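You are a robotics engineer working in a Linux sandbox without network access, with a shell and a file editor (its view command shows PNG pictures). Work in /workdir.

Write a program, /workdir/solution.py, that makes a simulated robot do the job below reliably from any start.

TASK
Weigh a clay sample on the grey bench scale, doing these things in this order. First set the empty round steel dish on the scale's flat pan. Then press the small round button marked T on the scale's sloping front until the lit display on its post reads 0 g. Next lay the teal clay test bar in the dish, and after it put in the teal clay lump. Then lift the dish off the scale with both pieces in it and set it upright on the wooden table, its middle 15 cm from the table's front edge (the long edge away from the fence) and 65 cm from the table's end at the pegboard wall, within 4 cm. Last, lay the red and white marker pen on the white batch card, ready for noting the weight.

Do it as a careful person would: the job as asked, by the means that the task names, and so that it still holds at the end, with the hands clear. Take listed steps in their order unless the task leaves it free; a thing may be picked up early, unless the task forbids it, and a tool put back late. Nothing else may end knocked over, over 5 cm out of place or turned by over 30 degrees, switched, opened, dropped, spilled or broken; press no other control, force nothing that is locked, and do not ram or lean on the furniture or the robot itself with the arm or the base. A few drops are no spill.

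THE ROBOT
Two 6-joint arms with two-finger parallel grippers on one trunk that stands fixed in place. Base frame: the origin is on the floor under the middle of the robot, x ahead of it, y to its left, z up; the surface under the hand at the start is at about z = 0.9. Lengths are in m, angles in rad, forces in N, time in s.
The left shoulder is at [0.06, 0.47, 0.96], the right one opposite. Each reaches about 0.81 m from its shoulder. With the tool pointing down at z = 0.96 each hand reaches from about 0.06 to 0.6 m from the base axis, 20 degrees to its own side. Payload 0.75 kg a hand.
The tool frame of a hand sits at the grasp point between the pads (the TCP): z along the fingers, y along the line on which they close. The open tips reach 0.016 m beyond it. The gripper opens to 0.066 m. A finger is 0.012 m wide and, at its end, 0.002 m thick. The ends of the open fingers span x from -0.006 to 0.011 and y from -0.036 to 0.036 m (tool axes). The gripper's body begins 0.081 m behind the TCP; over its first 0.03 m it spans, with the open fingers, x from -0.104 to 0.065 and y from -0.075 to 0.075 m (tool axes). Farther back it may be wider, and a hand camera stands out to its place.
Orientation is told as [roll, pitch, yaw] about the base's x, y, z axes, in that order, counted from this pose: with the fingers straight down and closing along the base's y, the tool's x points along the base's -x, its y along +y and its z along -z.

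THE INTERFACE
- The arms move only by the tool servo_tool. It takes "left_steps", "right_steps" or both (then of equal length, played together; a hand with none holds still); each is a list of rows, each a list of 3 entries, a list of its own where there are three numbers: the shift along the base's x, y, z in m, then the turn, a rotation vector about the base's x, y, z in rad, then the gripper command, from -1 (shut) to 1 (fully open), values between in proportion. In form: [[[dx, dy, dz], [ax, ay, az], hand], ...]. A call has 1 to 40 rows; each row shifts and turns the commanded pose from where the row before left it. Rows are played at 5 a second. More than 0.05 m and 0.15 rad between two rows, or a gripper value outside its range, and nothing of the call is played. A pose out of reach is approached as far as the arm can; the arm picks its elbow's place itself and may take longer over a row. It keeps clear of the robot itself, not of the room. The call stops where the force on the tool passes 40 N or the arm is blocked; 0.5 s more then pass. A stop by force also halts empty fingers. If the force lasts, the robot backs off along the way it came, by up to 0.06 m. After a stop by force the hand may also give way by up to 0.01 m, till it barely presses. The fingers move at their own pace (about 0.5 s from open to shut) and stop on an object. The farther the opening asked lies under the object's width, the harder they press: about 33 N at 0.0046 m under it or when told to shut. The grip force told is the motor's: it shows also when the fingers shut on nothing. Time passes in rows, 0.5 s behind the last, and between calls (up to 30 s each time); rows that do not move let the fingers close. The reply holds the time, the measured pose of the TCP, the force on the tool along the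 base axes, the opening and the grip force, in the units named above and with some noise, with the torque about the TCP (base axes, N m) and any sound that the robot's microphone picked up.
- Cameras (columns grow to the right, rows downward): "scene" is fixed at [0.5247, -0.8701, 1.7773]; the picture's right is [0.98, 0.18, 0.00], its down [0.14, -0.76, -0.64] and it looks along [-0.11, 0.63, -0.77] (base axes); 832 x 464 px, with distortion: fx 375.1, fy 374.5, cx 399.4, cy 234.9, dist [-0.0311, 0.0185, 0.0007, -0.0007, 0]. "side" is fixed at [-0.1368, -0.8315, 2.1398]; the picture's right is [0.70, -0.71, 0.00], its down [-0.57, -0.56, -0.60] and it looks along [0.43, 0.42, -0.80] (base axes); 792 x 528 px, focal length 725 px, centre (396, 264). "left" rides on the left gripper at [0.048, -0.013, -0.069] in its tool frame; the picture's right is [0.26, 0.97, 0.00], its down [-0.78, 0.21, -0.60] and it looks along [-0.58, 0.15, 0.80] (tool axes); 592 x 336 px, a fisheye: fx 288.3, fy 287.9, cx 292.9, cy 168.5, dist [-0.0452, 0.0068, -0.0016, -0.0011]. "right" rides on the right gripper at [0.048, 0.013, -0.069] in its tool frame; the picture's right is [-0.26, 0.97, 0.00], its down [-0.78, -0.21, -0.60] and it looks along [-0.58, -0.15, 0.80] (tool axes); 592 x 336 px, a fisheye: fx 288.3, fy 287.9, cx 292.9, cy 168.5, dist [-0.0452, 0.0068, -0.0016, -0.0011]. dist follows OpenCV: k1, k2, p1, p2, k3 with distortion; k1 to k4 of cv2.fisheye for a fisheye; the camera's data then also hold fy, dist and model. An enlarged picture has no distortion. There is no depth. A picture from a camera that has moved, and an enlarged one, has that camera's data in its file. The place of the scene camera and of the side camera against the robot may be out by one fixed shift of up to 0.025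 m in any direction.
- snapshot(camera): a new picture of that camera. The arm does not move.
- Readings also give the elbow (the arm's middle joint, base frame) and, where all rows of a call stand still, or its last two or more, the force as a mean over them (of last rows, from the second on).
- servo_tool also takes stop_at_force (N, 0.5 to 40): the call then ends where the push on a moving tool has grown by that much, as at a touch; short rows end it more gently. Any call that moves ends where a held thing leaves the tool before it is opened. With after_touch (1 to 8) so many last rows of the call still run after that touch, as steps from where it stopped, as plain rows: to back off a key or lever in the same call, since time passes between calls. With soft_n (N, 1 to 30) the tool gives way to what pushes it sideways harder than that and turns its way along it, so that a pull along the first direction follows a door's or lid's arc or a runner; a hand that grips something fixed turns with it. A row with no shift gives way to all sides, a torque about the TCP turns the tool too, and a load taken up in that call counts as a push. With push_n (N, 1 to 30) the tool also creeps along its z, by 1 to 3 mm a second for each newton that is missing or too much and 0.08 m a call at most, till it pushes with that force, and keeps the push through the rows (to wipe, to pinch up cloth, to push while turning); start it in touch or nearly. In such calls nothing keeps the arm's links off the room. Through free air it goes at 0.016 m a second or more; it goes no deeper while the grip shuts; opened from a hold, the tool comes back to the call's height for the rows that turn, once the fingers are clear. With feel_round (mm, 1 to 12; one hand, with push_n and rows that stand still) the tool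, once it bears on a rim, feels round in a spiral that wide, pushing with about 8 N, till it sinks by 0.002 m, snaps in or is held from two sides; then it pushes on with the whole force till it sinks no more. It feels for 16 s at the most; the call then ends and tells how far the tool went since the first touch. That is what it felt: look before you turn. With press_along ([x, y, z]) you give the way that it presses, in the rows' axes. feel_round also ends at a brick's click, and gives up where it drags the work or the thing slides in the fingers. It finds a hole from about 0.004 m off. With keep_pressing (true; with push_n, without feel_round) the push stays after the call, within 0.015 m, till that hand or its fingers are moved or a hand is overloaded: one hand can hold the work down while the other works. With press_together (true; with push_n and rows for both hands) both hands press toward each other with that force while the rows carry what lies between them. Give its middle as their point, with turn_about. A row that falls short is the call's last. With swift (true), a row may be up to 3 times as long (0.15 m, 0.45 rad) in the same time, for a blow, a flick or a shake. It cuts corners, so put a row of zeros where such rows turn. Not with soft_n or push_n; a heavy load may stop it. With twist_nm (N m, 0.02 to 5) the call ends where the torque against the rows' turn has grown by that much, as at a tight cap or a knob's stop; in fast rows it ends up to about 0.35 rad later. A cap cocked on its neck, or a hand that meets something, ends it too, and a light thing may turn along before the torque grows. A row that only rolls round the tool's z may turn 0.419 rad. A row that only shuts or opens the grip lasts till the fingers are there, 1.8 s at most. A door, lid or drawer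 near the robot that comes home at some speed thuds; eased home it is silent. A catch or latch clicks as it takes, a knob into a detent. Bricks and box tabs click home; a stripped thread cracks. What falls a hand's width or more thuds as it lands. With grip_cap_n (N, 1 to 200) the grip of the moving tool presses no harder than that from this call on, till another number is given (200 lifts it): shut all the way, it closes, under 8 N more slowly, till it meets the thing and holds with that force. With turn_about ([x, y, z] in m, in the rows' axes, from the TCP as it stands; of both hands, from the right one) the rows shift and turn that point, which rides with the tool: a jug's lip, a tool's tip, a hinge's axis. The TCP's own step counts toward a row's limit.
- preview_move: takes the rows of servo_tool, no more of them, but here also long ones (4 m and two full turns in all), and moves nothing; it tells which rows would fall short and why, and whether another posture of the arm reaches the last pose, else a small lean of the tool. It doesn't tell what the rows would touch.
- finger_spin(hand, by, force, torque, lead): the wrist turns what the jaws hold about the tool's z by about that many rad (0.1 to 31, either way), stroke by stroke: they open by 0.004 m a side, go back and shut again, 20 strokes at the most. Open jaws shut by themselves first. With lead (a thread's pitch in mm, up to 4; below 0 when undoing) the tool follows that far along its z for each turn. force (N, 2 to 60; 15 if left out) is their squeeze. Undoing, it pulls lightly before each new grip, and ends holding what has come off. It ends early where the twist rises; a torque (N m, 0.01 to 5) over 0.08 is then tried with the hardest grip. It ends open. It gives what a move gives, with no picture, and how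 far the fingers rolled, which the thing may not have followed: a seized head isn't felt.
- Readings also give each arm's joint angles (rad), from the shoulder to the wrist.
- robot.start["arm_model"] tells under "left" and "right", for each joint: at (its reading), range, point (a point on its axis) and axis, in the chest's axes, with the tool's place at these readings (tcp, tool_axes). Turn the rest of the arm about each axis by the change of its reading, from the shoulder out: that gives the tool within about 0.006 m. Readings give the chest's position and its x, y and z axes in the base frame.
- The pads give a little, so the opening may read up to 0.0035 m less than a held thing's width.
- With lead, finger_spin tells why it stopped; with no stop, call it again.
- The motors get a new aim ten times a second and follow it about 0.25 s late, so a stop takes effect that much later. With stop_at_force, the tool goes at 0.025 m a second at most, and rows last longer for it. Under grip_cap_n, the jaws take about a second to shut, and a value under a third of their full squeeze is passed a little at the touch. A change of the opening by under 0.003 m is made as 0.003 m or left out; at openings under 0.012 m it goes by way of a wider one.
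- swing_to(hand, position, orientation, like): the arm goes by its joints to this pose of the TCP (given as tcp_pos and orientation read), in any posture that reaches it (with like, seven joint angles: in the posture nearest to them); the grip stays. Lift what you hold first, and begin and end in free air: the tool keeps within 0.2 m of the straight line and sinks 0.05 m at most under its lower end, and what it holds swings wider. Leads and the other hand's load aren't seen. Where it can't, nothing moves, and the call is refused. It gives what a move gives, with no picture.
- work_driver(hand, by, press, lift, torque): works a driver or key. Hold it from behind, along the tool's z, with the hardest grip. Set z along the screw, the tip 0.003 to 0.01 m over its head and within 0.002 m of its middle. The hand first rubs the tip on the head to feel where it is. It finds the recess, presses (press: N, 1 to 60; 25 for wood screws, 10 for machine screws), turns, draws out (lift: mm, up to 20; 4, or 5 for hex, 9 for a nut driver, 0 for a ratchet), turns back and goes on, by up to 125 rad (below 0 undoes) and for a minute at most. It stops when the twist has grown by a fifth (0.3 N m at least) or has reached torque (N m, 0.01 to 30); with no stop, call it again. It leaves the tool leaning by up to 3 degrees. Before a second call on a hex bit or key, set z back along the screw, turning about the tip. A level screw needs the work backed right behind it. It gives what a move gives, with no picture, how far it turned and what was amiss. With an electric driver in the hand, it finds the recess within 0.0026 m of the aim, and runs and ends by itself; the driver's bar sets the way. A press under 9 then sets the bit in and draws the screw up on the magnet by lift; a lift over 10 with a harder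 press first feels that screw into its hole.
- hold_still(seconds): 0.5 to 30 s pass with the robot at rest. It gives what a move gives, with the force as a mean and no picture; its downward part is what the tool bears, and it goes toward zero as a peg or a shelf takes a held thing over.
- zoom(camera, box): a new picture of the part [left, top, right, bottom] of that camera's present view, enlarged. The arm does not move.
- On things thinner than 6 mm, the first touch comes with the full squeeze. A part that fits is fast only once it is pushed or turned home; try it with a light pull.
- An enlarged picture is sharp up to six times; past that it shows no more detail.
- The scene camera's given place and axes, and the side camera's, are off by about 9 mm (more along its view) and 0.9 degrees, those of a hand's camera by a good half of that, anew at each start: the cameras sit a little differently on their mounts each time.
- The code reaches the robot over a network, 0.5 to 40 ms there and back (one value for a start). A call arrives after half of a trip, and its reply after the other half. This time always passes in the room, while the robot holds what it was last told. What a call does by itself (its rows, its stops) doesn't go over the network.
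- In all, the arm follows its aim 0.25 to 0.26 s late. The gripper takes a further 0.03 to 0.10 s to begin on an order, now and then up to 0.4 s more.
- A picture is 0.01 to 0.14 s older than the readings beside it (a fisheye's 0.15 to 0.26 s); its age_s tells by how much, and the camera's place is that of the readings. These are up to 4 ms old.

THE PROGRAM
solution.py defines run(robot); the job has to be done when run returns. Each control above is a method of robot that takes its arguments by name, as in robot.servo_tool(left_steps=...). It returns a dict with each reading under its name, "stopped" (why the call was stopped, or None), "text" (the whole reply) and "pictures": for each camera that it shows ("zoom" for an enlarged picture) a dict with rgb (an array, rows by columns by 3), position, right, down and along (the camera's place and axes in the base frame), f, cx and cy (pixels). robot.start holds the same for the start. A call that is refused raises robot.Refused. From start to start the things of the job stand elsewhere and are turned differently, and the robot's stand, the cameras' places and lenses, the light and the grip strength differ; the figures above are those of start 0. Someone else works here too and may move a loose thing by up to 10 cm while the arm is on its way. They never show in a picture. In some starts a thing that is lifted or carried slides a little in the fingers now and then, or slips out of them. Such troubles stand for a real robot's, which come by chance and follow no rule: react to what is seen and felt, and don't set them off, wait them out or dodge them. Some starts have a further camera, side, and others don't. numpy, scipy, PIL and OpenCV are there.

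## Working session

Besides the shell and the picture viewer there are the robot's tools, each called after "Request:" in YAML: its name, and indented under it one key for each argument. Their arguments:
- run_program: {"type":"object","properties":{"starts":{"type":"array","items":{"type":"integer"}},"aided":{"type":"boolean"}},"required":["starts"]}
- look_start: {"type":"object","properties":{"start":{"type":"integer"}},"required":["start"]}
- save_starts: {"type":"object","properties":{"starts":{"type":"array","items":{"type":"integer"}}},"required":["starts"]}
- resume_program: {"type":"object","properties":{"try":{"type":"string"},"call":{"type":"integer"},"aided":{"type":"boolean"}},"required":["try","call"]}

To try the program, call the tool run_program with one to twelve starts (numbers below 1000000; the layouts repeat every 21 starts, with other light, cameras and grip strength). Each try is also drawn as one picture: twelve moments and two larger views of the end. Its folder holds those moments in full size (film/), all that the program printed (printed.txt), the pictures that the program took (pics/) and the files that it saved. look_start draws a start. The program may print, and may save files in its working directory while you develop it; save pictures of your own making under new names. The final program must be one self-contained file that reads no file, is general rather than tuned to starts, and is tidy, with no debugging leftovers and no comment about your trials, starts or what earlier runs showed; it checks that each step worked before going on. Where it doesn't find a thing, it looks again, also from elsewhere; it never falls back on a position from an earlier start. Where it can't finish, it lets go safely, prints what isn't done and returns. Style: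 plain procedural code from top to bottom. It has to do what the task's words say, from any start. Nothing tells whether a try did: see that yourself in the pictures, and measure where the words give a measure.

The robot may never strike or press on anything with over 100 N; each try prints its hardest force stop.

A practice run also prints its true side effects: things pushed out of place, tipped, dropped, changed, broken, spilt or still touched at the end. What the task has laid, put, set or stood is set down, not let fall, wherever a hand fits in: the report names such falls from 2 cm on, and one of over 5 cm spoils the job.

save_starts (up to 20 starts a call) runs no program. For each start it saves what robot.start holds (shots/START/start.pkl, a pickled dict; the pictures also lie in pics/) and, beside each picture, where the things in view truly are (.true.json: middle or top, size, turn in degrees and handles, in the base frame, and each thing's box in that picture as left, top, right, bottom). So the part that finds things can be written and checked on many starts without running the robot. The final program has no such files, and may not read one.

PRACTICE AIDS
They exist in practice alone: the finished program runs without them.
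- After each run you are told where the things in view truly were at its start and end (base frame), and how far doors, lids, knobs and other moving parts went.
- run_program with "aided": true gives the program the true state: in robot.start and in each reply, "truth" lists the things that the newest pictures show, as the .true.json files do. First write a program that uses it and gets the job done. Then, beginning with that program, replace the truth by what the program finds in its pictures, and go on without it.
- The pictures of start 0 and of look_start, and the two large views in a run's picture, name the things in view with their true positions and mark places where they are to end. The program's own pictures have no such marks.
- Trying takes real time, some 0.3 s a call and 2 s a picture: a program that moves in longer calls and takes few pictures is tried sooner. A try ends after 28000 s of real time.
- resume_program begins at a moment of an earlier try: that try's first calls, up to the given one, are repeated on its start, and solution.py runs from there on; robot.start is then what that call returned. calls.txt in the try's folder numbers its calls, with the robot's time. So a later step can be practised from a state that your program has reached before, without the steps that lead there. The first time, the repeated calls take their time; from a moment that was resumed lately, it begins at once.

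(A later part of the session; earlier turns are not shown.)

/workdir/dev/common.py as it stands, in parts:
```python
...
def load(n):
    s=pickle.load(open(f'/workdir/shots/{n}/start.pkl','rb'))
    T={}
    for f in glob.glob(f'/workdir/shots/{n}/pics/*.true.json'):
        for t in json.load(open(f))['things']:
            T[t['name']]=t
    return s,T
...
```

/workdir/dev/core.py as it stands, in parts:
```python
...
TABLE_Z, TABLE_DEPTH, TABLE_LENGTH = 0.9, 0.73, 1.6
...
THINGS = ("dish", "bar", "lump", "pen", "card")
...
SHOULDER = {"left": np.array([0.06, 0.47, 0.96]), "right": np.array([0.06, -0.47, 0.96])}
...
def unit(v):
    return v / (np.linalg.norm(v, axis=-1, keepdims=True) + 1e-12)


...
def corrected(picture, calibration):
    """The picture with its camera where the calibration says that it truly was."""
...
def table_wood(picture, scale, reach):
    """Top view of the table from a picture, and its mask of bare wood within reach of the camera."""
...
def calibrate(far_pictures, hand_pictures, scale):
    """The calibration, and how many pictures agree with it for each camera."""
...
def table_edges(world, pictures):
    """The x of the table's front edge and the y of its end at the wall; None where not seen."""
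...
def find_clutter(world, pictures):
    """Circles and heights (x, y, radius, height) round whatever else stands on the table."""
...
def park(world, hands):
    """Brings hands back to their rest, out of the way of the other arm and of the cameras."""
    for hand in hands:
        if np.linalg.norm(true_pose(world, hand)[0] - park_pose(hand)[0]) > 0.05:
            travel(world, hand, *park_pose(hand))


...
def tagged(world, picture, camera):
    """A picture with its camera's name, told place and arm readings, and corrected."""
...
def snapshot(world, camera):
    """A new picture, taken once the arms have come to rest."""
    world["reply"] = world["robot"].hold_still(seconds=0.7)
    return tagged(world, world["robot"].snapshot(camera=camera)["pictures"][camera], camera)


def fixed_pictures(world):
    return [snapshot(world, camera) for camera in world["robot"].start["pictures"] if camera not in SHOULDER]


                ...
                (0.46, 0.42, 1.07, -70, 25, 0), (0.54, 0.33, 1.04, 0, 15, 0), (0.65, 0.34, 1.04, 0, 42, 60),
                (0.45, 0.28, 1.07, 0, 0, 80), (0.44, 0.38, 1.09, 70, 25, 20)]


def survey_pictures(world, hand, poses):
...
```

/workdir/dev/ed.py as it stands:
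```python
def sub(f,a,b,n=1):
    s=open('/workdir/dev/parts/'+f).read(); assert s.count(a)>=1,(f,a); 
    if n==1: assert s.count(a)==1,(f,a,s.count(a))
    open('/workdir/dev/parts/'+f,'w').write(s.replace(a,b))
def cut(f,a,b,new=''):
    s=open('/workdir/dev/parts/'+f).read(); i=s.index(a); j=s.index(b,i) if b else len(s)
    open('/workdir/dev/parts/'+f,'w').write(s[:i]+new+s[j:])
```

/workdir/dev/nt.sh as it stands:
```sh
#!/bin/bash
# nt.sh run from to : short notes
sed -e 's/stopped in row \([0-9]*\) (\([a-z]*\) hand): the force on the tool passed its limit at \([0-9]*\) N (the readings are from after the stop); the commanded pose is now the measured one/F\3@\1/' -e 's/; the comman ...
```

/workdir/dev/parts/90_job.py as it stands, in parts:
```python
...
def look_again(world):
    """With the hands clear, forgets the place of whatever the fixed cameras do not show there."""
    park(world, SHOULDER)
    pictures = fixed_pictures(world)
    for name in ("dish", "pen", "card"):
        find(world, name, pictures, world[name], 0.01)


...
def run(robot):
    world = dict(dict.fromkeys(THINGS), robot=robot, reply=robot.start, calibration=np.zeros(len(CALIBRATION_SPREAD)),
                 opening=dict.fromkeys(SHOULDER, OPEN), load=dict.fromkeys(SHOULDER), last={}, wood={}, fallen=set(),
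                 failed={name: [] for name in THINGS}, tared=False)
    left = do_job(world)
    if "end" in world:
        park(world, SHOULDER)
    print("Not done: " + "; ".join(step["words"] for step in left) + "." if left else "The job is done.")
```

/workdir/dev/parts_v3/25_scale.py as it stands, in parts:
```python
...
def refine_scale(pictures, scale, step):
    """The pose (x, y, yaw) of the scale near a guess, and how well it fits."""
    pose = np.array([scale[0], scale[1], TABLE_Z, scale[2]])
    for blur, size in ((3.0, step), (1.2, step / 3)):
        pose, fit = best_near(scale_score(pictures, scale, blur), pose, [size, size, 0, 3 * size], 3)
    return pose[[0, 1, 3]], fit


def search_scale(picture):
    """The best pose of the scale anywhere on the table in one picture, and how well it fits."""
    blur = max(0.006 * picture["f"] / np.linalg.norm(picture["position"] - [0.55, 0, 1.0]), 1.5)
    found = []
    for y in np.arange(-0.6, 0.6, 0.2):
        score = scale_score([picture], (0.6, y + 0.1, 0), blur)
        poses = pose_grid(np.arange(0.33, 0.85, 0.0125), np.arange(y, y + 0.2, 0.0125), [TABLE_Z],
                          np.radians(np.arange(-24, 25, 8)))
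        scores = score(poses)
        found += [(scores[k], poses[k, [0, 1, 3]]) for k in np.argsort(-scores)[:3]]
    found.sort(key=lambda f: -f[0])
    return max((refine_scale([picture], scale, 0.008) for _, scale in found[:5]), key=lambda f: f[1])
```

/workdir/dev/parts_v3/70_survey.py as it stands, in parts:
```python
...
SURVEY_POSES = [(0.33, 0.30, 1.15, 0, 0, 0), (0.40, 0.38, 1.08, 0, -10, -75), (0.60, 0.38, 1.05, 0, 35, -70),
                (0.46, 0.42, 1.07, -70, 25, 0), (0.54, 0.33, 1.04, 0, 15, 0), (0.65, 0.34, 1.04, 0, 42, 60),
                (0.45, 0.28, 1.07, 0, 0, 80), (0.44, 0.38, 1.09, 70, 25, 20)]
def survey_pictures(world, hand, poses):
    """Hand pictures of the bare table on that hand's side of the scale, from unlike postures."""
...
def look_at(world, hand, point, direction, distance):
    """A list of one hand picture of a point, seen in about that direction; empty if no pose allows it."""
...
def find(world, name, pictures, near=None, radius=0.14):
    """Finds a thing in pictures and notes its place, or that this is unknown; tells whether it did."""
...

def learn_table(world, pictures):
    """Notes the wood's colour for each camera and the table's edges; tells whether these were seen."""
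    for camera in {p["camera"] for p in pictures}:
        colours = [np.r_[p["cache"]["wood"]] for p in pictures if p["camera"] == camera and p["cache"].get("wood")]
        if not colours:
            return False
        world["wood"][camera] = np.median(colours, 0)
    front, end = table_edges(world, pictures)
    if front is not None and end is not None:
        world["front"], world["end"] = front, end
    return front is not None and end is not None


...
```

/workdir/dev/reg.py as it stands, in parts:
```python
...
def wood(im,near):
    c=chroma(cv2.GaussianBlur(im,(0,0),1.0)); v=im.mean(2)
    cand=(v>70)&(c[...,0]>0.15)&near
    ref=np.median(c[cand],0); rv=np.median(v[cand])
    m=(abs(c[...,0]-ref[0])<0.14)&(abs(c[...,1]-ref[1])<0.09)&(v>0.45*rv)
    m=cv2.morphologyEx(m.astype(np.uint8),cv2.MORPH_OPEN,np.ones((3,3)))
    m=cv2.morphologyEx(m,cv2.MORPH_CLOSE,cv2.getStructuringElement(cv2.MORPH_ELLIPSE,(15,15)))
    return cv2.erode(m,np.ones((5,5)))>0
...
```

```bash
cd /workdir/dev; export OMP_NUM_THREADS=1; for s in 218 221 228 229 230 215 217 214; do grep -h "look_round\|find (from [45][0-9]) \(dish\|lump\)" ../runs/022_start$s/notes.txt | head -3 | sed -e 's/clutter.*//' -e 's/TRUE.*//' -e 's/.*err mm/err/' -e 's/.*scale/scale/' -e 's/0000000[0-9]*//g' | tr '\n' ' '; python -c "
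import pickle;L=pickle.load(open('layouts.pkl','rb'))[$s%21];print('| true',L['scale'],round(L['front'],3),round(L['end'],3))"; done; cat > t65.py <<'E'
from common import *
import core as C,sys,os
LAY=pickle.load(open('layouts.pkl','rb'))
for n in sorted(int(d) for d in os.listdir('/workdir/shots'))[int(sys.argv[1])::2]:
    s,T=load(n); L=LAY[n%21]
    w=dict(reply=s,load=dict.fromkeys(C.SHOULDER),calibration=np.zeros(36),dish=None,wood={},scale=L['scale'])
    P={k:C.tagged(w,p,k) for k,p in s['pictures'].items()}
    for k,p in P.items():
        C.table_wood(p,w['scale'],3.0 if k not in C.SHOULDER else 0.5); w['wood'][k]=np.r_[p['cache']['wood']] if p['cache']['wood'] else None
    def e(ks):
        if any(w['wood'][k] is None for k in ks): return 'nowood'
        f,en=C.table_edges(w,[P[k] for k in ks]); return '%4s %4s'%('-' if f is None else '%.0f'%(1e3*(f-L['front'])),'-' if en is None else '%.0f'%(1e3*(en-L['end'])))
    print('%6d end %.2f'%(n,L['end']),'| scene',e(['scene']),'| left',e(['left']),'| s+h',e(['scene','left','right']),'| all',e(list(P)),flush=True)
E
(python t65.py 0 > /tmp/a0 &  python t65.py 1 > /tmp/a1; wait); sort -n /tmp/a0 /tmp/a1
```

```text
err [ 6.3 -5.8]  err [ 1.6 -7. ] yaw 14  scale [ 0.5108 -0.0702 -0.0147] front 0.224 end 0.984  | true [ 0.51  -0.066  0.   ] 0.22 0.98
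err [1.5 0.5]  err [2.  0.2] yaw 4  scale [ 0.5628 -0.1208 -0.0112] front 0.272 end 0.885  | true [ 0.56  -0.124  0.   ] 0.27 0.88
err [-1.3  4. ]  err [ 3.2 -1. ] yaw 18  scale [ 0.5862 -0.0042  0.0061] front 0.221 end 0.939  | true [ 0.584 -0.01   0.   ] 0.22 0.93
err [-2.8  1. ]  err [ 0.9 -1.7] yaw 42  scale [ 0.5573 -0.1457  0.0074] front 0.269 end 0.996  | true [ 0.56  -0.149  0.   ] 0.27 0.98
err [-1.7  9.1]  err [11.5  2.5] yaw 8  scale [ 0.5627 -0.2667  0.0221] front 0.272 end 0.792  | true [ 0.56  -0.275  0.   ] 0.27 0.78
err [ 7.6 -5.7]  err [ 2.  -2.9] yaw 58  scale [ 0.5951 -0.1619 -0.0141] front 0.278 end 0.78  | true [ 0.591 -0.16   0.   ] 0.27 0.78
err [ 2.2 -4.6]  err [ 1.1 -4.2] yaw 15  scale [ 0.6149 -0.0144 -0.0122] front 0.224 end 0.936  | true [ 0.614 -0.01   0.   ] 0.22 0.93
err [ 7.8 -5. ]  err [ 6.9 -1.1] yaw 5  scale [ 0.6793 -0.0612 -0.0115] front 0.278 end 0.879  | true [ 0.671 -0.06   0.   ] 0.27 0.88
     0 end 0.68 | scene  -25   37 | left    -  -14 | s+h  -25   37 | all  -25  -14
     1 end 0.83 | scene  -17   19 | left    4   -8 | s+h   -8   19 | all    4   19
     2 end 0.83 | scene   -8  -20 | left   13  -14 | s+h   -8  -17 | all    1  -14
     3 end 0.93 | scene  -20    9 | left    4  -27 | s+h  -17    9 | all  -17   48
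     4 end 0.88 | scene  -10   20 | left    -  -13 | s+h  -10   17 | all   -7   17
     5 end 0.78 | scene   -4   42 | left    -  -12 | s+h   -4   42 | all   -7   42
     6 end 0.93 | scene   29   -3 | left   17  -15 | s+h   29   -9 | all   26   -9
     7 end 0.93 | scene   -8   54 | left   -5  -15 | s+h   -8   54 | all   -8   24
     8 end 0.98 | scene   10    7 | left   10   22 | s+h   10   10 | all   10   10
     9 end 0.83 | scene  -26   -2 | left  -11  -32 | s+h  -23   -5 | all  -23   -5
    10 end 0.93 | scene   -5    - | left    -  -63 | s+h   -8  -63 | all  -14   12
    11 end 0.88 | scene   29   35 | left   -1  -28 | s+h   29   35 | all   -1   14
    12 end 0.93 | scene  -26   21 | left  -17  -27 | s+h  -26   21 | all  -14   27
    13 end 0.93 | scene  -17  105 | left    -   -6 | s+h  -17  105 | all   10  105
    14 end 0.83 | scene   -2   19 | left   16   -2 | s+h   -2   16 | all   -2   40
    15 end 0.98 | scene   13   25 | left   13    - | s+h   13   28 | all   13   55
    16 end 0.93 | scene   -9  -30 | left    -    - | s+h   -9  -30 | all   -9    -
    17 end 0.88 | scene  -31   14 | left    -   -4 | s+h  -31   11 | all  -25   20
    18 end 0.93 | scene   16   30 | left    -  -12 | s+h   16   30 | all   16   30
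    19 end 0.98 | scene   -4    1 | left  -16   -2 | s+h   -4    1 | all   -4    1
    20 end 0.78 | scene   11    6 | left    5   36 | s+h   11    6 | all   17    6
    21 end 0.68 | scene   -7   25 | left    -  -14 | s+h   -7   25 | all   -4   25
    22 end 0.83 | scene   16   31 | left   -5    1 | s+h   16   31 | all   13   -2
    23 end 0.83 | scene   31   -2 | left    1  -29 | s+h   31   -5 | all   28  -50
    24 end 0.93 | scene   16  -27 | left    1  -27 | s+h   16  -27 | all   16  -27
    25 end 0.88 | scene  -31   -7 | left  -19   62 | s+h  -31   -7 | all  -19   -7
    26 end 0.78 | scene   23  -60 | left  -19    0 | s+h   23  -60 | all   23  -15
    27 end 0.93 | scene    5  -42 | left    2   -6 | s+h    5  -39 | all  -16  -39
    28 end 0.93 | scene   19   51 | left   -8  -27 | s+h   19   51 | all   19   48
    29 end 0.98 | scene   -8   91 | left    1  -53 | s+h   -2   91 | all   -2   91
    30 end 0.83 | scene  -11   37 | left    -  -26 | s+h  -11  -26 | all    7   43
    31 end 0.93 | scene  -17   21 | left    -  -57 | s+h  -11   21 | all   -5   21
    32 end 0.88 | scene   -4   29 | left    -  -10 | s+h   -4   29 | all  -10    8
    33 end 0.93 | scene  -17   15 | left  -20  -42 | s+h  -17   15 | all  -14   15
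    34 end 0.93 | scene    7    6 | left    7  -21 | s+h    7    3 | all    4    3
    35 end 0.83 | scene   22    4 | left    4   19 | s+h   19    7 | all   -8    7
    36 end 0.98 | scene   -8    1 | left   10    - | s+h   -8    1 | all   10    1
    37 end 0.93 | scene  -42   33 | left    -  -33 | s+h  -39   33 | all  -39   33
    38 end 0.88 | scene   -4   -1 | left    -    2 | s+h   -4   -1 | all   -4   17
    39 end 0.93 | scene    7   18 | left    -  -12 | s+h    7   18 | all    7   24
900000 end 0.93 | scene   46 -114 | left    1    3 | s+h   40    - | all   40   21
900001 end 0.88 | scene  -13  -16 | left    -  -10 | s+h  -13  -16 | all   17  -16
900002 end 0.78 | scene    8    6 | left    -  171 | s+h    8    - | all  -52   48
900003 end 0.93 | scene    2   75 | left  -19  -63 | s+h    2   75 | all    2   78
900004 end 0.93 | scene   -2   63 | left   -5  -21 | s+h   -5   63 | all   -5   63
900005 end 0.98 | scene   -2  121 | left    1   37 | s+h   -2    - | all   -2   40
900006 end 0.83 | scene   10   64 | left    -  -26 | s+h   16  -26 | all   10  -26
900007 end 0.93 | scene  -14  -12 | left    -  -60 | s+h  -11  -15 | all  -11   15
900008 end 0.88 | scene  -16   47 | left   -4  -31 | s+h  -16   47 | all  -13   44
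900009 end 0.93 | scene   19   18 | left  -11  -24 | s+h   19   18 | all   19   18
900010 end 0.93 | scene    1    0 | left    -   -3 | s+h    4    0 | all    1    0
900011 end 0.83 | scene   -2   13 | left   16   13 | s+h   -2   13 | all   -5   13
900012 end 0.98 | scene  -14  -17 | left    4    - | s+h  -14  -17 | all   -5  -17
900013 end 0.93 | scene  -21  -54 | left    -  -45 | s+h  -21  -51 | all   -9  -51
900014 end 0.88 | scene   -1   50 | left    -   26 | s+h   -1   50 | all  -28   44
900015 end 0.93 | scene   16   18 | left    -  -12 | s+h   16   18 | all  -17    6
900016 end 0.98 | scene  -22   49 | left  -19   22 | s+h  -22   46 | all  -25   34
900017 end 0.78 | scene  -40   60 | left    -   42 | s+h  -40   60 | all   -7   60
900018 end 0.68 | scene    8   37 | left    -  -14 | s+h    8   34 | all    5  -17
900019 end 0.83 | scene   -2    - | left  -14    7 | s+h   -2    7 | all   -2   40
```

```bash
cd /workdir/dev; export OMP_NUM_THREADS=1; python - <<'E'
from ed import *
cut('70_survey.py','def learn_table(',None,'''def learn_wood(world, pictures):
    """Notes the wood's colour as each camera sees it; tells whether all of them have shown wood."""
    for camera in {p["camera"] for p in pictures}:
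        colours = [np.r_[p["cache"]["wood"]] for p in pictures if p["camera"] == camera and p["cache"].get("wood")]
        if not colours:
            return False
        world["wood"][camera] = np.median(colours, 0)
    return True


def first_look(world):
    """Finds the scale and the wall roughly, before anything is calibrated; tells whether it did."""
    fixed = fixed_pictures(world)
    world["scale"], fit = find_scale(fixed)
    pictures, ends = fixed + [snapshot(world, "left")], []
    for picture in pictures:
        table_wood(picture, world["scale"], 0.5 if picture["camera"] in SHOULDER else 3.0)
        if learn_wood(world, [picture]):
            ends.append(table_edges(world, [picture])[1])
    out_of_view = pictures[-1]["position"][1] + 0.5
    world["end"] = np.median([end for end in ends if end is not None] or out_of_view)
    return fit > 0.15


def measure_table(world, pictures):
    """Notes the table's front edge and, by a close look, its end; tells whether both were seen."""
    world["front"], end = table_edges(world, pictures)
    if world["front"] is None:
        return False
    world["end"] = world["end"] if end is None else end
    for direction in ([0, 0.7, -1], [0.6, 1, -1]):
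        point = np.array([world["front"] + 0.2, world["end"], TABLE_Z])
        _, close = table_edges(world, look_at(world, "left", point, unit(np.array(direction)), 0.33))
        if close is not None and (end is None or abs(close - end) < 0.04):
            world["end"] = close
            return True
    return end is not None


def look_round(world):
    """Calibrates arms and cameras, and finds the scale, the table's edges and the things on it."""
    if not any(first_look(world) for _ in range(3)):
        return False
    near = []
    for aside in (0.0, 0.07):
        for hand in SHOULDER:
            near += survey_pictures(world, hand, np.add(SURVEY_POSES, [0, aside, 0, 0, 0, 0]))
        park(world, SHOULDER)
        fixed = fixed_pictures(world)
        world["calibration"], agreeing = calibrate(fixed, near, world["scale"])
        if min(agreeing[hand] for hand in SHOULDER) >= 5:
            break
    else:
        return False
    fixed, near = [[corrected(p, world["calibration"]) for p in group] for group in (fixed, near)]
    world["scale"], _ = refine_scale(fixed, find_scale(fixed)[0], 0.008)
    if not learn_wood(world, fixed + near) or not measure_table(world, fixed + near):
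        return False
    for name in THINGS:
        find(world, name, fixed + near)
    world["clutter"] = find_clutter(world, fixed + near)
    return True


''')
sub('25_scale.py','''    return max((refine_scale([picture], scale, 0.008) for _, scale in found[:5]), key=lambda f: f[1])
''','''    return max((refine_scale([picture], scale, 0.008) for _, scale in found[:5]), key=lambda f: f[1])


def find_scale(pictures):
    return max((search_scale(picture) for picture in pictures), key=lambda f: f[1])
''')
sub('90_job.py','''    if "end" in world:
        park(world, SHOULDER)
''','''    park(world, SHOULDER)
''')
E
cat parts/90_job.py | tail -22
```

```text
def do_job(world):
    """Gives the aims that are not met."""
    if not look_round(world):
        return WEIGHING + CLEARING[2:]
    left = work_through(world, WEIGHING)
    if left:
        return left + CLEARING[2:]
    left = work_through(world, CLEARING)
    if left:
        return left
    look_again(world)
    return work_through(world, CLEARING)


def run(robot):
    world = dict(dict.fromkeys(THINGS), robot=robot, reply=robot.start, calibration=np.zeros(len(CALIBRATION_SPREAD)),
                 opening=dict.fromkeys(SHOULDER, OPEN), load=dict.fromkeys(SHOULDER), last={}, wood={}, fallen=set(),
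                 failed={name: [] for name in THINGS}, tared=False)
    left = do_job(world)
    park(world, SHOULDER)
    print("Not done: " + "; ".join(step["words"] for step in left) + "." if left else "The job is done.")
```

```bash
cd /workdir/dev; export OMP_NUM_THREADS=1; python - <<'E'
from ed import *
sub('90_job.py','failed={name: [] for name in THINGS}, tared=False)','failed={name: [] for name in THINGS}, clutter=UNSEEN_CLUTTER, tared=False)')
sub('70_survey.py','''(0.45, 0.28, 1.07, 0, 0, 80), (0.44, 0.38, 1.09, 70, 25, 20)]
''','''(0.45, 0.28, 1.07, 0, 0, 80), (0.44, 0.38, 1.09, 70, 25, 20)]
UNSEEN_CLUTTER = [(0.6, 0.0, 2.0, 0.075)]  # till the table has been looked over, all of it counts as taken
''')
E
./build.sh rec.py; cat > t66.py <<'E'
from common import *
import core as C,sys,os
LAY=pickle.load(open('layouts.pkl','rb'))
class R:
    def __init__(s,st): s.start=st
    def hold_still(s,seconds): return s.start
    def snapshot(s,camera): return s.start
out=[]
for n in sorted(int(d) for d in os.listdir('/workdir/shots'))[int(sys.argv[1])::2]:
    s,T=load(n); L=LAY[n%21]; s['pictures'].pop('side')
    w=dict(robot=R(s),reply=s,load=dict.fromkeys(C.SHOULDER),calibration=np.zeros(36),dish=None,wood={})
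    ok=C.first_look(w)
    print(n,ok,np.round((w['scale']-L['scale'])*1e3).astype(int),'%.0f'%(1e3*(w['end']-L['end'])),flush=True)
E
(python t66.py 0 > /tmp/a0 &  python t66.py 1 > /tmp/a1; wait); sort -n /tmp/a0 /tmp/a1 | paste - - - -
```

```text
0 True [-17  12  -3] 13	1 True [ 0 10 18] 6	2 True [  5 -10  22] -17	3 True [-14   8   0] -9
4 True [ -5   1 -17] 4	5 True [ -5  21 -12] 15	6 True [28 -8  8] -9	7 True [  4  17 -20] 20
8 True [ 2  9 -6] 15	9 True [-15  -1  -9] -17	10 True [  9 -10  -9] -63	11 True [29 27 -1] 4
12 True [-24   8   4] -3	13 True [  1  39 -17] 50	14 True [ 0 28 20] 9	15 True [ 6  0 14] 25
16 True [ -5 -15  14] -30	17 True [-30   0  24] 5	18 True [ 23  18 -17] 9	19 True [ 0 -7 19] -0
20 True [ 14   1 -21] 21	21 True [1 7 2] 6	22 True [10 23  2] 16	23 True [24 -3  3] -15
24 True [13 -9  6] -27	25 True [-23  -5  12] 28	26 True [ 15 -24  11] -30	27 True [ -5  -8 -23] -24
28 True [ 21  21 -18] 12	29 True [ 9 27  1] 19	30 True [-5 24 -6] 6	31 True [-13  17  -9] -18
32 True [ 0 18 -4] 10	33 True [ -6  12 -19] -13	34 True [ 5  2 -2] -7	35 True [18  9 -9] 12
36 True [ 3 -2 -1] 1	37 True [-25  16  -8] 0	38 True [-5  5  9] 1	39 True [  2  20 -12] 3
900000 True [ 19 -25 -12] -55	900001 True [ 3 -2  3] -13	900002 True [11  9  0] 89	900003 True [13 23 -5] 6
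900004 True [  7  24 -32] 21	900005 True [ 6 23 -8] 81	900006 True [ 19  32 -23] 19	900007 True [-8 -8 -9] -36
900008 True [-8  3 -4] 8	900009 True [20 11  0] -1	900010 True [ 5 -2  8] -1	900011 True [  2   0 -12] 13
900012 True [ -5  -4 -12] -17	900013 True [-20 -25 -24] -49	900014 True [10  6 -1] 38	900015 True [34 -2 -4] 3
900016 True [-7 34 -6] 34	900017 True [-20   2   2] 51	900018 True [25 16 -2] 12	900019 True [ -1 -13  -4] 7
```

Request:
run_program:
  starts: [222,223,225,226,900000,900002,900005,900019,900003,900013,10,13]
  aided: true

```text
start 222: the program ran to its end; ended at 524 s after 253 calls; force stops 0; side effects: none; picture: runs/024_start222/film.png
truly, at the start (base frame, m): steel parts dish middle [0.547, 0.346, 0.921], turned -88.0 degrees; bench scale pan top [0.51, 0.028, 1.005], turned -90.0 degrees; bench scale tare button middle [0.346, -0.032, 0.964], slid to -0.0 (shut 0.0, open 0.002); clay test bar middle [0.392, -0.215, 0.912], turned 52.0 degrees; clay lump middle [0.413, -0.328, 0.909], turned -159.0 degrees; marker pen middle [0.549, -0.365, 0.909], turned -159.0 degrees; batch card middle [0.778, -0.209, 0.901], turned 113.0 degrees; bench scale middle [0.49, 0.028, 1.11], turned -90.0 degrees
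truly, at the end (base frame, m): steel parts dish middle [0.368, 0.28, 0.921], turned -150.0 degrees; bench scale pan top [0.51, 0.028, 1.005], turned -90.0 degrees; bench scale tare button middle [0.346, -0.032, 0.964], slid to -0.0 (shut 0.0, open 0.002); clay test bar middle [0.362, 0.285, 0.926], turned 44.0 degrees; clay lump middle [0.393, 0.248, 0.923], turned -26.0 degrees; marker pen middle [0.763, -0.214, 0.911], turned -157.0 degrees; batch card middle [0.78, -0.208, 0.901], turned 113.0 degrees
truly, parts that move: bench scale tare button slides from 0 (shut) to 2 (open) mm: -0 at the start, -0 to 2 on the way, -0 at the end
The job is done.

start 223: the program ran to its end; ended at 525 s after 245 calls; force stops 0; side effects: none; picture: runs/024_start223/film.png
truly, at the start (base frame, m): steel parts dish middle [0.676, 0.277, 0.921], turned 148.0 degrees; bench scale pan top [0.555, -0.01, 1.005], turned -90.0 degrees; bench scale tare button middle [0.391, -0.07, 0.964], slid to -0.0 (shut 0.0, open 0.002); clay test bar middle [0.564, -0.27, 0.912], turned 36.0 degrees; clay lump middle [0.438, -0.275, 0.909], turned 16.0 degrees; side table top [0.585, 0.13, 0.9], turned -90.0 degrees; marker pen middle [0.597, -0.44, 0.909], turned -26.0 degrees; batch card middle [0.772, -0.267, 0.901], turned 68.0 degrees; bench scale middle [0.535, -0.01, 1.11], turned -90.0 degrees
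truly, at the end (base frame, m): steel parts dish middle [0.371, 0.276, 0.921], turned 96.0 degrees; bench scale pan top [0.555, -0.01, 1.005], turned -90.0 degrees; bench scale tare button middle [0.391, -0.07, 0.964], slid to -0.0 (shut 0.0, open 0.002); clay test bar middle [0.375, 0.27, 0.926], turned 48.0 degrees; clay lump middle [0.337, 0.283, 0.923], turned 165.0 degrees; side table top [0.585, 0.13, 0.9], turned -90.0 degrees; marker pen middle [0.755, -0.278, 0.911], turned 22.0 degrees; batch card middle [0.765, -0.265, 0.901], turned 68.0 degrees
truly, parts that move: bench scale tare button slides from 0 (shut) to 2 (open) mm: -0 at the start, -0 to 2 on the way, -0 at the end
The job is done.

start 225: the program ran to its end; ended at 496 s after 247 calls; force stops 0; side effects: none; picture: runs/024_start225/film.png
truly, at the start (base frame, m): steel parts dish middle [0.469, 0.446, 0.921], turned 38.0 degrees; bench scale pan top [0.449, 0.04, 1.005], turned -90.0 degrees; bench scale tare button middle [0.285, -0.02, 0.964], slid to -0.0 (shut 0.0, open 0.002); clay test bar middle [0.464, -0.236, 0.912], turned -15.0 degrees; clay lump middle [0.316, -0.195, 0.909], turned 100.0 degrees; side table top [0.585, 0.18, 0.9], turned -90.0 degrees; marker pen middle [0.395, -0.381, 0.909], turned -49.0 degrees; batch card middle [0.653, -0.226, 0.901], turned 21.0 degrees; bench scale middle [0.429, 0.04, 1.11], turned -90.0 degrees
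truly, at the end (base frame, m): steel parts dish middle [0.37, 0.327, 0.921], turned 53.0 degrees; bench scale pan top [0.449, 0.04, 1.005], turned -90.0 degrees; bench scale tare button middle [0.285, -0.02, 0.964], slid to -0.0 (shut 0.0, open 0.002); clay test bar middle [0.358, 0.325, 0.926], turned 89.0 degrees; clay lump middle [0.398, 0.311, 0.923], turned 139.0 degrees; side table top [0.585, 0.18, 0.9], turned -90.0 degrees; marker pen middle [0.652, -0.23, 0.911], turned 21.0 degrees; batch card middle [0.649, -0.228, 0.901], turned 21.0 degrees
truly, parts that move: bench scale tare button slides from 0 (shut) to 2 (open) mm: -0 at the start, -0 to 2 on the way, -0 at the end
The job is done.

start 226: the program ran to its end; ended at 639 s after 312 calls; force stops 0; side effects: none; picture: runs/024_start226/film.png
truly, at the start (base frame, m): steel parts dish middle [0.761, 0.229, 0.921], turned 98.0 degrees; bench scale pan top [0.61, -0.041, 1.005], turned -90.0 degrees; bench scale tare button middle [0.446, -0.101, 0.964], slid to -0.0 (shut 0.0, open 0.002); clay test bar middle [0.641, -0.386, 0.912], turned -163.0 degrees; clay lump middle [0.428, -0.275, 0.909], turned 13.0 degrees; side table top [0.685, 0.13, 0.9], turned -90.0 degrees; marker pen middle [0.528, -0.473, 0.909], turned -77.0 degrees; batch card middle [0.795, -0.373, 0.901], turned -174.0 degrees; bench scale middle [0.59, -0.041, 1.11], turned -90.0 degrees
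truly, at the end (base frame, m): steel parts dish middle [0.572, -0.014, 1.026], turned 76.0 degrees; bench scale pan top [0.61, -0.041, 1.005], turned -90.0 degrees; bench scale tare button middle [0.446, -0.101, 0.964], slid to -0.0 (shut 0.0, open 0.002); clay test bar middle [0.565, -0.019, 1.031], turned -157.0 degrees; clay lump middle [0.575, -0.052, 1.028], turned 33.0 degrees; side table top [0.685, 0.13, 0.9], turned -90.0 degrees; marker pen middle [0.528, -0.473, 0.909], turned -77.0 degrees; batch card middle [0.795, -0.373, 0.901], turned -174.0 degrees
truly, parts that move: bench scale tare button slides from 0 (shut) to 2 (open) mm: -0 at the start, -0 to 2 on the way, -0 at the end
Not done: lay the bar in the dish; put the lump in the dish; set the dish on the table; lay the pen on the card.

start 900000: the program ran to its end; ended at 549 s after 248 calls; force stops 0; side effects: none; picture: runs/024_start900000/film.png
truly, at the start (base frame, m): steel parts dish middle [0.656, 0.272, 0.921], turned -168.0 degrees; bench scale pan top [0.51, -0.114, 1.005], turned -90.0 degrees; bench scale tare button middle [0.346, -0.174, 0.964], slid to -0.0 (shut 0.0, open 0.002); clay test bar middle [0.548, -0.368, 0.912], turned -95.0 degrees; clay lump middle [0.47, -0.329, 0.909], turned -86.0 degrees; marker pen middle [0.416, -0.495, 0.909], turned 144.0 degrees; batch card middle [0.74, -0.409, 0.901], turned 147.0 degrees; bench scale middle [0.49, -0.114, 1.11], turned -90.0 degrees
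truly, at the end (base frame, m): steel parts dish middle [0.372, 0.283, 0.921], turned -140.0 degrees; bench scale pan top [0.51, -0.114, 1.005], turned -90.0 degrees; bench scale tare button middle [0.346, -0.174, 0.964], slid to -0.0 (shut 0.0, open 0.002); clay test bar middle [0.382, 0.291, 0.926], turned -57.0 degrees; clay lump middle [0.358, 0.258, 0.923], turned -125.0 degrees; side table top [0.585, 0.13, 0.9], turned -90.0 degrees; marker pen middle [0.734, -0.404, 0.911], turned 178.0 degrees; batch card middle [0.733, -0.406, 0.901], turned 147.0 degrees
truly, parts that move: bench scale tare button slides from 0 (shut) to 2 (open) mm: -0 at the start, -0 to 2 on the way, -0 at the end
The job is done.

start 900002: the program ran to its end; ended at 633 s after 304 calls; force stops 0; side effects: none; picture: runs/024_start900002/film.png
truly, at the start (base frame, m): steel parts dish middle [0.656, 0.178, 0.921], turned 170.0 degrees; bench scale pan top [0.591, -0.16, 1.005], turned -90.0 degrees; bench scale tare button middle [0.427, -0.22, 0.964], slid to -0.0 (shut 0.0, open 0.002); clay test bar middle [0.642, -0.423, 0.912], turned -165.0 degrees; clay lump middle [0.471, -0.379, 0.909], turned 170.0 degrees; marker pen middle [0.644, -0.518, 0.909], turned -150.0 degrees; batch card middle [0.796, -0.438, 0.901], turned -90.0 degrees; bench scale middle [0.571, -0.16, 1.11], turned -90.0 degrees
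truly, at the end (base frame, m): steel parts dish middle [0.43, 0.13, 0.921], turned 69.0 degrees; bench scale pan top [0.591, -0.16, 1.005], turned -90.0 degrees; bench scale tare button middle [0.427, -0.22, 0.964], slid to -0.0 (shut 0.0, open 0.002); clay test bar middle [0.429, 0.12, 0.926], turned -173.0 degrees; clay lump middle [0.412, 0.156, 0.923], turned 119.0 degrees; side table top [0.635, -0.02, 0.9], turned -90.0 degrees; marker pen middle [0.787, -0.471, 0.911], turned -178.0 degrees; batch card middle [0.796, -0.439, 0.901], turned -89.0 degrees
truly, parts that move: bench scale tare button slides from 0 (shut) to 2 (open) mm: -0 at the start, -0 to 2 on the way, -0 at the end
The job is done.

start 900005: the program ran to its end; ended at 565 s after 267 calls; force stops 0; side effects: none; picture: runs/024_start900005/film.png
truly, at the start (base frame, m): steel parts dish middle [0.546, 0.269, 0.921], turned -113.0 degrees; bench scale pan top [0.51, -0.066, 1.005], turned -90.0 degrees; bench scale tare button middle [0.346, -0.126, 0.964], slid to -0.0 (shut 0.0, open 0.002); clay test bar middle [0.52, -0.296, 0.912], turned -90.0 degrees; clay lump middle [0.458, -0.293, 0.909], turned -26.0 degrees; marker pen middle [0.559, -0.429, 0.909], turned -87.0 degrees; batch card middle [0.676, -0.337, 0.901], turned 73.0 degrees; bench scale middle [0.49, -0.066, 1.11], turned -90.0 degrees
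truly, at the end (base frame, m): steel parts dish middle [0.374, 0.325, 0.921], turned -93.0 degrees; bench scale pan top [0.51, -0.066, 1.005], turned -90.0 degrees; bench scale tare button middle [0.346, -0.126, 0.964], slid to -0.0 (shut 0.0, open 0.002); clay test bar middle [0.384, 0.332, 0.926], turned -48.0 degrees; clay lump middle [0.366, 0.297, 0.923], turned -118.0 degrees; side table top [0.585, 0.18, 0.9], turned -90.0 degrees; marker pen middle [0.677, -0.337, 0.911], turned -123.0 degrees; batch card middle [0.675, -0.336, 0.901], turned 73.0 degrees
truly, parts that move: bench scale tare button slides from 0 (shut) to 2 (open) mm: -0 at the start, -0 to 2 on the way, -0 at the end
The job is done.

start 900019: the program ran to its end; ended at 537 s after 253 calls; force stops 0; side effects: none; picture: runs/024_start900019/film.png
truly, at the start (base frame, m): steel parts dish middle [0.633, 0.264, 0.921], turned 0.0 degrees; bench scale pan top [0.542, -0.11, 1.005], turned -90.0 degrees; bench scale tare button middle [0.378, -0.17, 0.964], slid to -0.0 (shut 0.0, open 0.002); clay test bar middle [0.537, -0.373, 0.912], turned 30.0 degrees; clay lump middle [0.375, -0.33, 0.909], turned -136.0 degrees; side table top [0.585, 0.03, 0.9], turned -90.0 degrees; marker pen middle [0.45, -0.507, 0.909], turned 99.0 degrees; batch card middle [0.789, -0.434, 0.901], turned 18.0 degrees; bench scale middle [0.522, -0.11, 1.11], turned -90.0 degrees
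truly, at the end (base frame, m): steel parts dish middle [0.375, 0.177, 0.921], turned 1.0 degrees; bench scale pan top [0.542, -0.11, 1.005], turned -90.0 degrees; bench scale tare button middle [0.378, -0.17, 0.964], slid to -0.0 (shut 0.0, open 0.002); clay test bar middle [0.368, 0.177, 0.926], turned 86.0 degrees; clay lump middle [0.404, 0.159, 0.923], turned -41.0 degrees; side table top [0.585, 0.03, 0.9], turned -90.0 degrees; marker pen middle [0.77, -0.441, 0.911], turned -175.0 degrees; batch card middle [0.785, -0.438, 0.901], turned 18.0 degrees
truly, parts that move: bench scale tare button slides from 0 (shut) to 2 (open) mm: -0 at the start, -0 to 2 on the way, -0 at the end
The job is done.

start 900003: the program ran to its end; ended at 518 s after 246 calls; force stops 0; side effects: none; picture: runs/024_start900003/film.png
truly, at the start (base frame, m): steel parts dish middle [0.596, 0.263, 0.921], turned -21.0 degrees; bench scale pan top [0.56, -0.071, 1.005], turned -90.0 degrees; bench scale tare button middle [0.396, -0.131, 0.964], slid to -0.0 (shut 0.0, open 0.002); clay test bar middle [0.545, -0.352, 0.912], turned -11.0 degrees; clay lump middle [0.396, -0.327, 0.909], turned 83.0 degrees; marker pen middle [0.492, -0.486, 0.909], turned -30.0 degrees; batch card middle [0.78, -0.333, 0.901], turned 86.0 degrees; bench scale middle [0.54, -0.071, 1.11], turned -90.0 degrees
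truly, at the end (base frame, m): steel parts dish middle [0.416, 0.287, 0.921], turned 25.0 degrees; bench scale pan top [0.56, -0.071, 1.005], turned -90.0 degrees; bench scale tare button middle [0.396, -0.131, 0.964], slid to -0.0 (shut 0.0, open 0.002); clay test bar middle [0.406, 0.294, 0.926], turned 73.0 degrees; clay lump middle [0.438, 0.261, 0.923], turned 126.0 degrees; side table top [0.635, 0.13, 0.9], turned -90.0 degrees; marker pen middle [0.777, -0.332, 0.911], turned 12.0 degrees; batch card middle [0.772, -0.332, 0.901], turned 86.0 degrees
truly, parts that move: bench scale tare button slides from 0 (shut) to 2 (open) mm: -0 at the start, -0 to 2 on the way, -0 at the end
The job is done.

start 900013: the program ran to its end; ended at 682 s after 346 calls; force stops 0; side effects: none; picture: runs/024_start900013/film.png
truly, at the start (base frame, m): steel parts dish middle [0.761, 0.229, 0.921], turned 98.0 degrees; bench scale pan top [0.61, -0.041, 1.005], turned -90.0 degrees; bench scale tare button middle [0.446, -0.101, 0.964], slid to -0.0 (shut 0.0, open 0.002); clay test bar middle [0.641, -0.386, 0.912], turned -163.0 degrees; clay lump middle [0.428, -0.275, 0.909], turned 13.0 degrees; marker pen middle [0.528, -0.473, 0.909], turned -77.0 degrees; batch card middle [0.795, -0.373, 0.901], turned -174.0 degrees; bench scale middle [0.59, -0.041, 1.11], turned -90.0 degrees
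truly, at the end (base frame, m): steel parts dish middle [0.468, 0.281, 0.921], turned 80.0 degrees; bench scale pan top [0.61, -0.041, 1.005], turned -90.0 degrees; bench scale tare button middle [0.446, -0.101, 0.964], slid to -0.0 (shut 0.0, open 0.002); clay test bar middle [0.466, 0.287, 0.926], turned -162.0 degrees; clay lump middle [0.471, 0.241, 0.923], turned 21.0 degrees; marker pen middle [0.769, -0.377, 0.912], turned 6.0 degrees; batch card middle [0.787, -0.375, 0.901], turned -174.0 degrees
truly, parts that move: bench scale tare button slides from 0 (shut) to 2 (open) mm: -0 at the start, -0 to 2 on the way, -0 at the end
The job is done.

start 10: the program ran to its end; ended at 363 s after 171 calls; force stops 0; side effects: none; picture: runs/024_start10/film.png
truly, at the start (base frame, m): steel parts dish middle [0.719, 0.363, 0.921], turned 167.0 degrees; bench scale pan top [0.568, -0.01, 1.005], turned -90.0 degrees; bench scale tare button middle [0.404, -0.07, 0.964], slid to -0.0 (shut 0.0, open 0.002); clay test bar middle [0.565, -0.288, 0.912], turned -14.0 degrees; clay lump middle [0.46, -0.226, 0.909], turned 57.0 degrees; side table top [0.585, 0.13, 0.9], turned -90.0 degrees; marker pen middle [0.556, -0.416, 0.909], turned -69.0 degrees; batch card middle [0.711, -0.318, 0.901], turned 104.0 degrees; bench scale middle [0.548, -0.01, 1.11], turned -90.0 degrees
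truly, at the end (base frame, m): steel parts dish middle [0.528, 0.063, 1.026], turned 134.0 degrees; bench scale pan top [0.568, -0.01, 1.005], turned -90.0 degrees; bench scale tare button middle [0.404, -0.07, 0.964], slid to -0.0 (shut 0.0, open 0.002); clay test bar middle [0.565, -0.288, 0.912], turned -14.0 degrees; clay lump middle [0.46, -0.226, 0.909], turned 57.0 degrees; side table top [0.585, 0.13, 0.9], turned -90.0 degrees; marker pen middle [0.556, -0.416, 0.909], turned -69.0 degrees; batch card middle [0.711, -0.318, 0.901], turned 104.0 degrees
truly, parts that move: bench scale tare button slides from 0 (shut) to 2 (open) mm: -0 at the start, -0 to 2 on the way, -0 at the end
Not done: lay the bar in the dish; put the lump in the dish; set the dish on the table; lay the pen on the card.

start 13: the program ran to its end; ended at 520 s after 242 calls; force stops 0; side effects: none; picture: runs/024_start13/film.png
truly, at the start (base frame, m): steel parts dish middle [0.676, 0.277, 0.921], turned 148.0 degrees; bench scale pan top [0.555, -0.01, 1.005], turned -90.0 degrees; bench scale tare button middle [0.391, -0.07, 0.964], slid to -0.0 (shut 0.0, open 0.002); clay test bar middle [0.564, -0.27, 0.912], turned 36.0 degrees; clay lump middle [0.438, -0.274, 0.909], turned 16.0 degrees; marker pen middle [0.597, -0.44, 0.909], turned -26.0 degrees; batch card middle [0.772, -0.267, 0.901], turned 68.0 degrees; bench scale middle [0.535, -0.01, 1.11], turned -90.0 degrees
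truly, at the end (base frame, m): steel parts dish middle [0.368, 0.279, 0.921], turned 178.0 degrees; bench scale pan top [0.555, -0.01, 1.005], turned -90.0 degrees; bench scale tare button middle [0.391, -0.07, 0.964], slid to -0.0 (shut 0.0, open 0.002); clay test bar middle [0.374, 0.284, 0.926], turned 137.0 degrees; clay lump middle [0.359, 0.248, 0.923], turned -110.0 degrees; side table top [0.585, 0.13, 0.9], turned -90.0 degrees; marker pen middle [0.759, -0.28, 0.911], turned 23.0 degrees; batch card middle [0.77, -0.268, 0.901], turned 68.0 degrees
truly, parts that move: bench scale tare button slides from 0 (shut) to 2 (open) mm: -0 at the start, -0 to 2 on the way, -0 at the end
The job is done.
```

```bash
cd /workdir/dev; ./nt.sh 024_start10 54 200 | cut -c1-190 | head -44; echo; ./nt.sh 024_start226 195 400 | cut -c1-170 | head -50
```

```text
56  find (from 56) dish [0.7263 0.3559 0.9 ] err mm [ 7.3 -7.1]
56  find (from 56) bar [0.2156 0.7406 0.9125 1.3566] err mm [-349.4 1028.6] yaw -88
56  find (from 56) lump [ 0.4636 -0.2289 0.909 1.2043] err mm [ 3.6 -2.9] yaw 12
56  find (from 56) pen [ 0.558 -0.42 0.909 5.0813] err mm [ 2. -4.] yaw 0
56  find (from 56) card [ 0.7135 -0.3235 0.901 1.811 ] err mm [ 2.5 -5.5] yaw -0
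56  look_round (from 0) scale [ 0.5736 -0.0177 -0.0048] front 0.22400000000000014 end 0.9210000000000013 clutter [[ 0.854 -0.457 0.0595 0.085 ]
59  find (from 59) dish [0.7311 0.3564 0.9 ] err mm [12.1 -6.6]
59  choose_move (from 59) dish left tilt 24 roll 1 tcp [-0.0038 0.0698 0.0316] stretch 0.557/0.548 from [0.7311 0.3564 0.9 1.0472 0. ] to [0.5339 0.05
65  find (from 65) dish [0.7305 0.3538 0.9 ] err mm [11.5 -9.2]
74  set_fingers (from 73) 0.000 -> 0.0027 force 33.1
83  set_down (from 79) True z over 0.0011
90  find (from 90) dish [0.5354 0.0557 1.005 ] err mm [ 7.4 -7.3]
95  find_button (from 95) [ 0.4057 -0.0729 0.9645]
96  set_fingers (from 95) 0.000 -> 0.0000 force 25.9
104  !! heard click
111  display_reads_zero (from 111) True
115  find (from 115) bar None
118  find (from 118) bar None
121  find (from 121) bar None
124  find (from 124) bar None
139  find (from 139) bar [ 0.564 -0.2923 0.9125 2.6922] err mm [-1. -4.3] yaw -12
143  find (from 143) bar [ 0.5667 -0.2928 0.9125 2.9045] err mm [ 1.7 -4.8] yaw 0
143  choose_move (from 143) bar NONE
146  find (from 146) bar [ 0.5675 -0.2943 0.9125 2.8878] err mm [ 2.5 -6.3] yaw -1
149  find (from 149) bar [ 0.5684 -0.2941 0.9125 2.889 ] err mm [ 3.4 -6.1] yaw -0
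149  choose_move (from 149) bar NONE
152  find (from 152) bar [ 0.566 -0.293 0.9125 2.9085] err mm [ 1. -5.] yaw 1
155  find (from 155) bar [ 0.5664 -0.2931 0.9125 2.912 ] err mm [ 1.4 -5.1] yaw 1
155  choose_move (from 155) bar NONE
158  find (from 158) bar [ 0.5692 -0.2921 0.9125 2.8964] err mm [ 4.2 -4.1] yaw -0
161  find (from 161) bar [ 0.5669 -0.2945 0.9125 2.8861] err mm [ 1.9 -6.5] yaw -1
161  choose_move (from 161) bar NONE
164  find (from 164) bar [ 0.5663 -0.2933 0.9125 2.9034] err mm [ 1.3 -5.3] yaw 0
167  find (from 167) bar [ 0.5672 -0.2932 0.9125 2.8878] err mm [ 2.2 -5.2] yaw -1
167  choose_move (from 167) bar NONE
170  find (from 170) bar [ 0.5652 -0.2932 0.9125 2.8913] err mm [ 0.2 -5.2] yaw -0

198  set_down (from 193) True z over -0.0016
206  find (from 206) lump [ 0.6128 -0.3979 0.909 2.5656] err mm [-1.2 0.1] yaw 7
209  find (from 209) lump [ 0.6124 -0.3985 0.909 2.5656] err mm [-1.6 -0.5] yaw 7
209  choose_move (from 209) lump right tilt 43 roll 0 tcp [-0.0028 0. 0.0102] stretch 0.472/0.584 from [ 0.6124 -0.3985 0.909 5.7072 0. ] to [ 0.5763 
215  find (from 215) lump [ 0.613 -0.3989 0.909 2.1991] err mm [-1. -0.9] yaw -14
222  set_fingers (from 221) 0.000 -> 0.0348 force 15.8
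228  find (from 228) dish [ 0.5738 -0.0196 1.005 ] err mm [ 1.8 -5.6]
235  set_down (from 228) True z over -0.0073
242  find (from 242) dish [ 0.5741 -0.0146 1.005 ] err mm [ 2.1 -0.6]
242  find (from 242) bar [ 0.5678 -0.0185 1.031 0.4033] err mm [2.8 0.5] yaw 0
242  find (from 242) lump [ 0.5767 -0.0506 1.0275 0.5236] err mm [1.7 1.4] yaw -3
245  find (from 245) dish [ 0.5741 -0.0154 1.005 ] err mm [ 2.1 -1.4]
245  find (from 245) bar [ 0.5737 -0.0159 1.031 0.4085] err mm [8.7 3.1] yaw 0
245  find (from 245) lump [ 0.5757 -0.05 1.0275 0.4712] err mm [0.7 2. ] yaw -6
245  choose_move (from 245) dish left tilt 47 roll 1 tcp [-0.0026 0.0684 0.0289] stretch 0.565/0.328 from [ 0.5741 -0.0154 1.005 0. 0. ] to [0.473 0.2
252  find (from 252) dish None
252  find (from 252) dish [0.5526 0.0151 1.005 ] err mm [-19.4 29.1]
252  has_moved (from 250) ('dish', True)
256  find (from 256) dish [ 0.5745 -0.0141 1.005 ] err mm [ 2.5 -0.1]
256  find (from 256) bar [ 0.5678 -0.0185 1.031 0.4344] err mm [2.8 0.5] yaw 2
256  find (from 256) lump [ 0.5762 -0.0508 1.0275 0.5236] err mm [1.2 1.2] yaw -3
256  choose_move (from 256) bar NONE
259  find (from 259) bar [ 0.5672 -0.0189 1.031 0.4102] err mm [2.2 0.1] yaw 1
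262  find (from 262) dish [ 0.5741 -0.0141 1.005 ] err mm [ 2.1 -0.1]
262  find (from 262) bar [ 0.5682 -0.0185 1.031 0.4033] err mm [3.2 0.5] yaw 0
262  find (from 262) lump [ 0.5758 -0.05 1.0275 0.6283] err mm [0.8 2. ] yaw 3
262  choose_move (from 262) dish left tilt 47 roll 1 tcp [-0.0026 0.0684 0.0289] stretch 0.564/0.328 from [ 0.5741 -0.0141 1.005 0. 0. ] to [0.473 0.2
268  find (from 268) dish None
268  find (from 268) dish [0.57 0.0539 1.005 ] err mm [-2. 67.9]
268  has_moved (from 266) ('dish', True)
273  find (from 273) bar None
273  find (from 273) lump [ 0.5448 -0.0204 1.014 2.8798] err mm [-30.2 31.6] yaw -48
276  find (from 276) bar None
279  find (from 279) bar None
282  find (from 282) bar None
298  find (from 298) bar None
311  find (from 311) bar None
```

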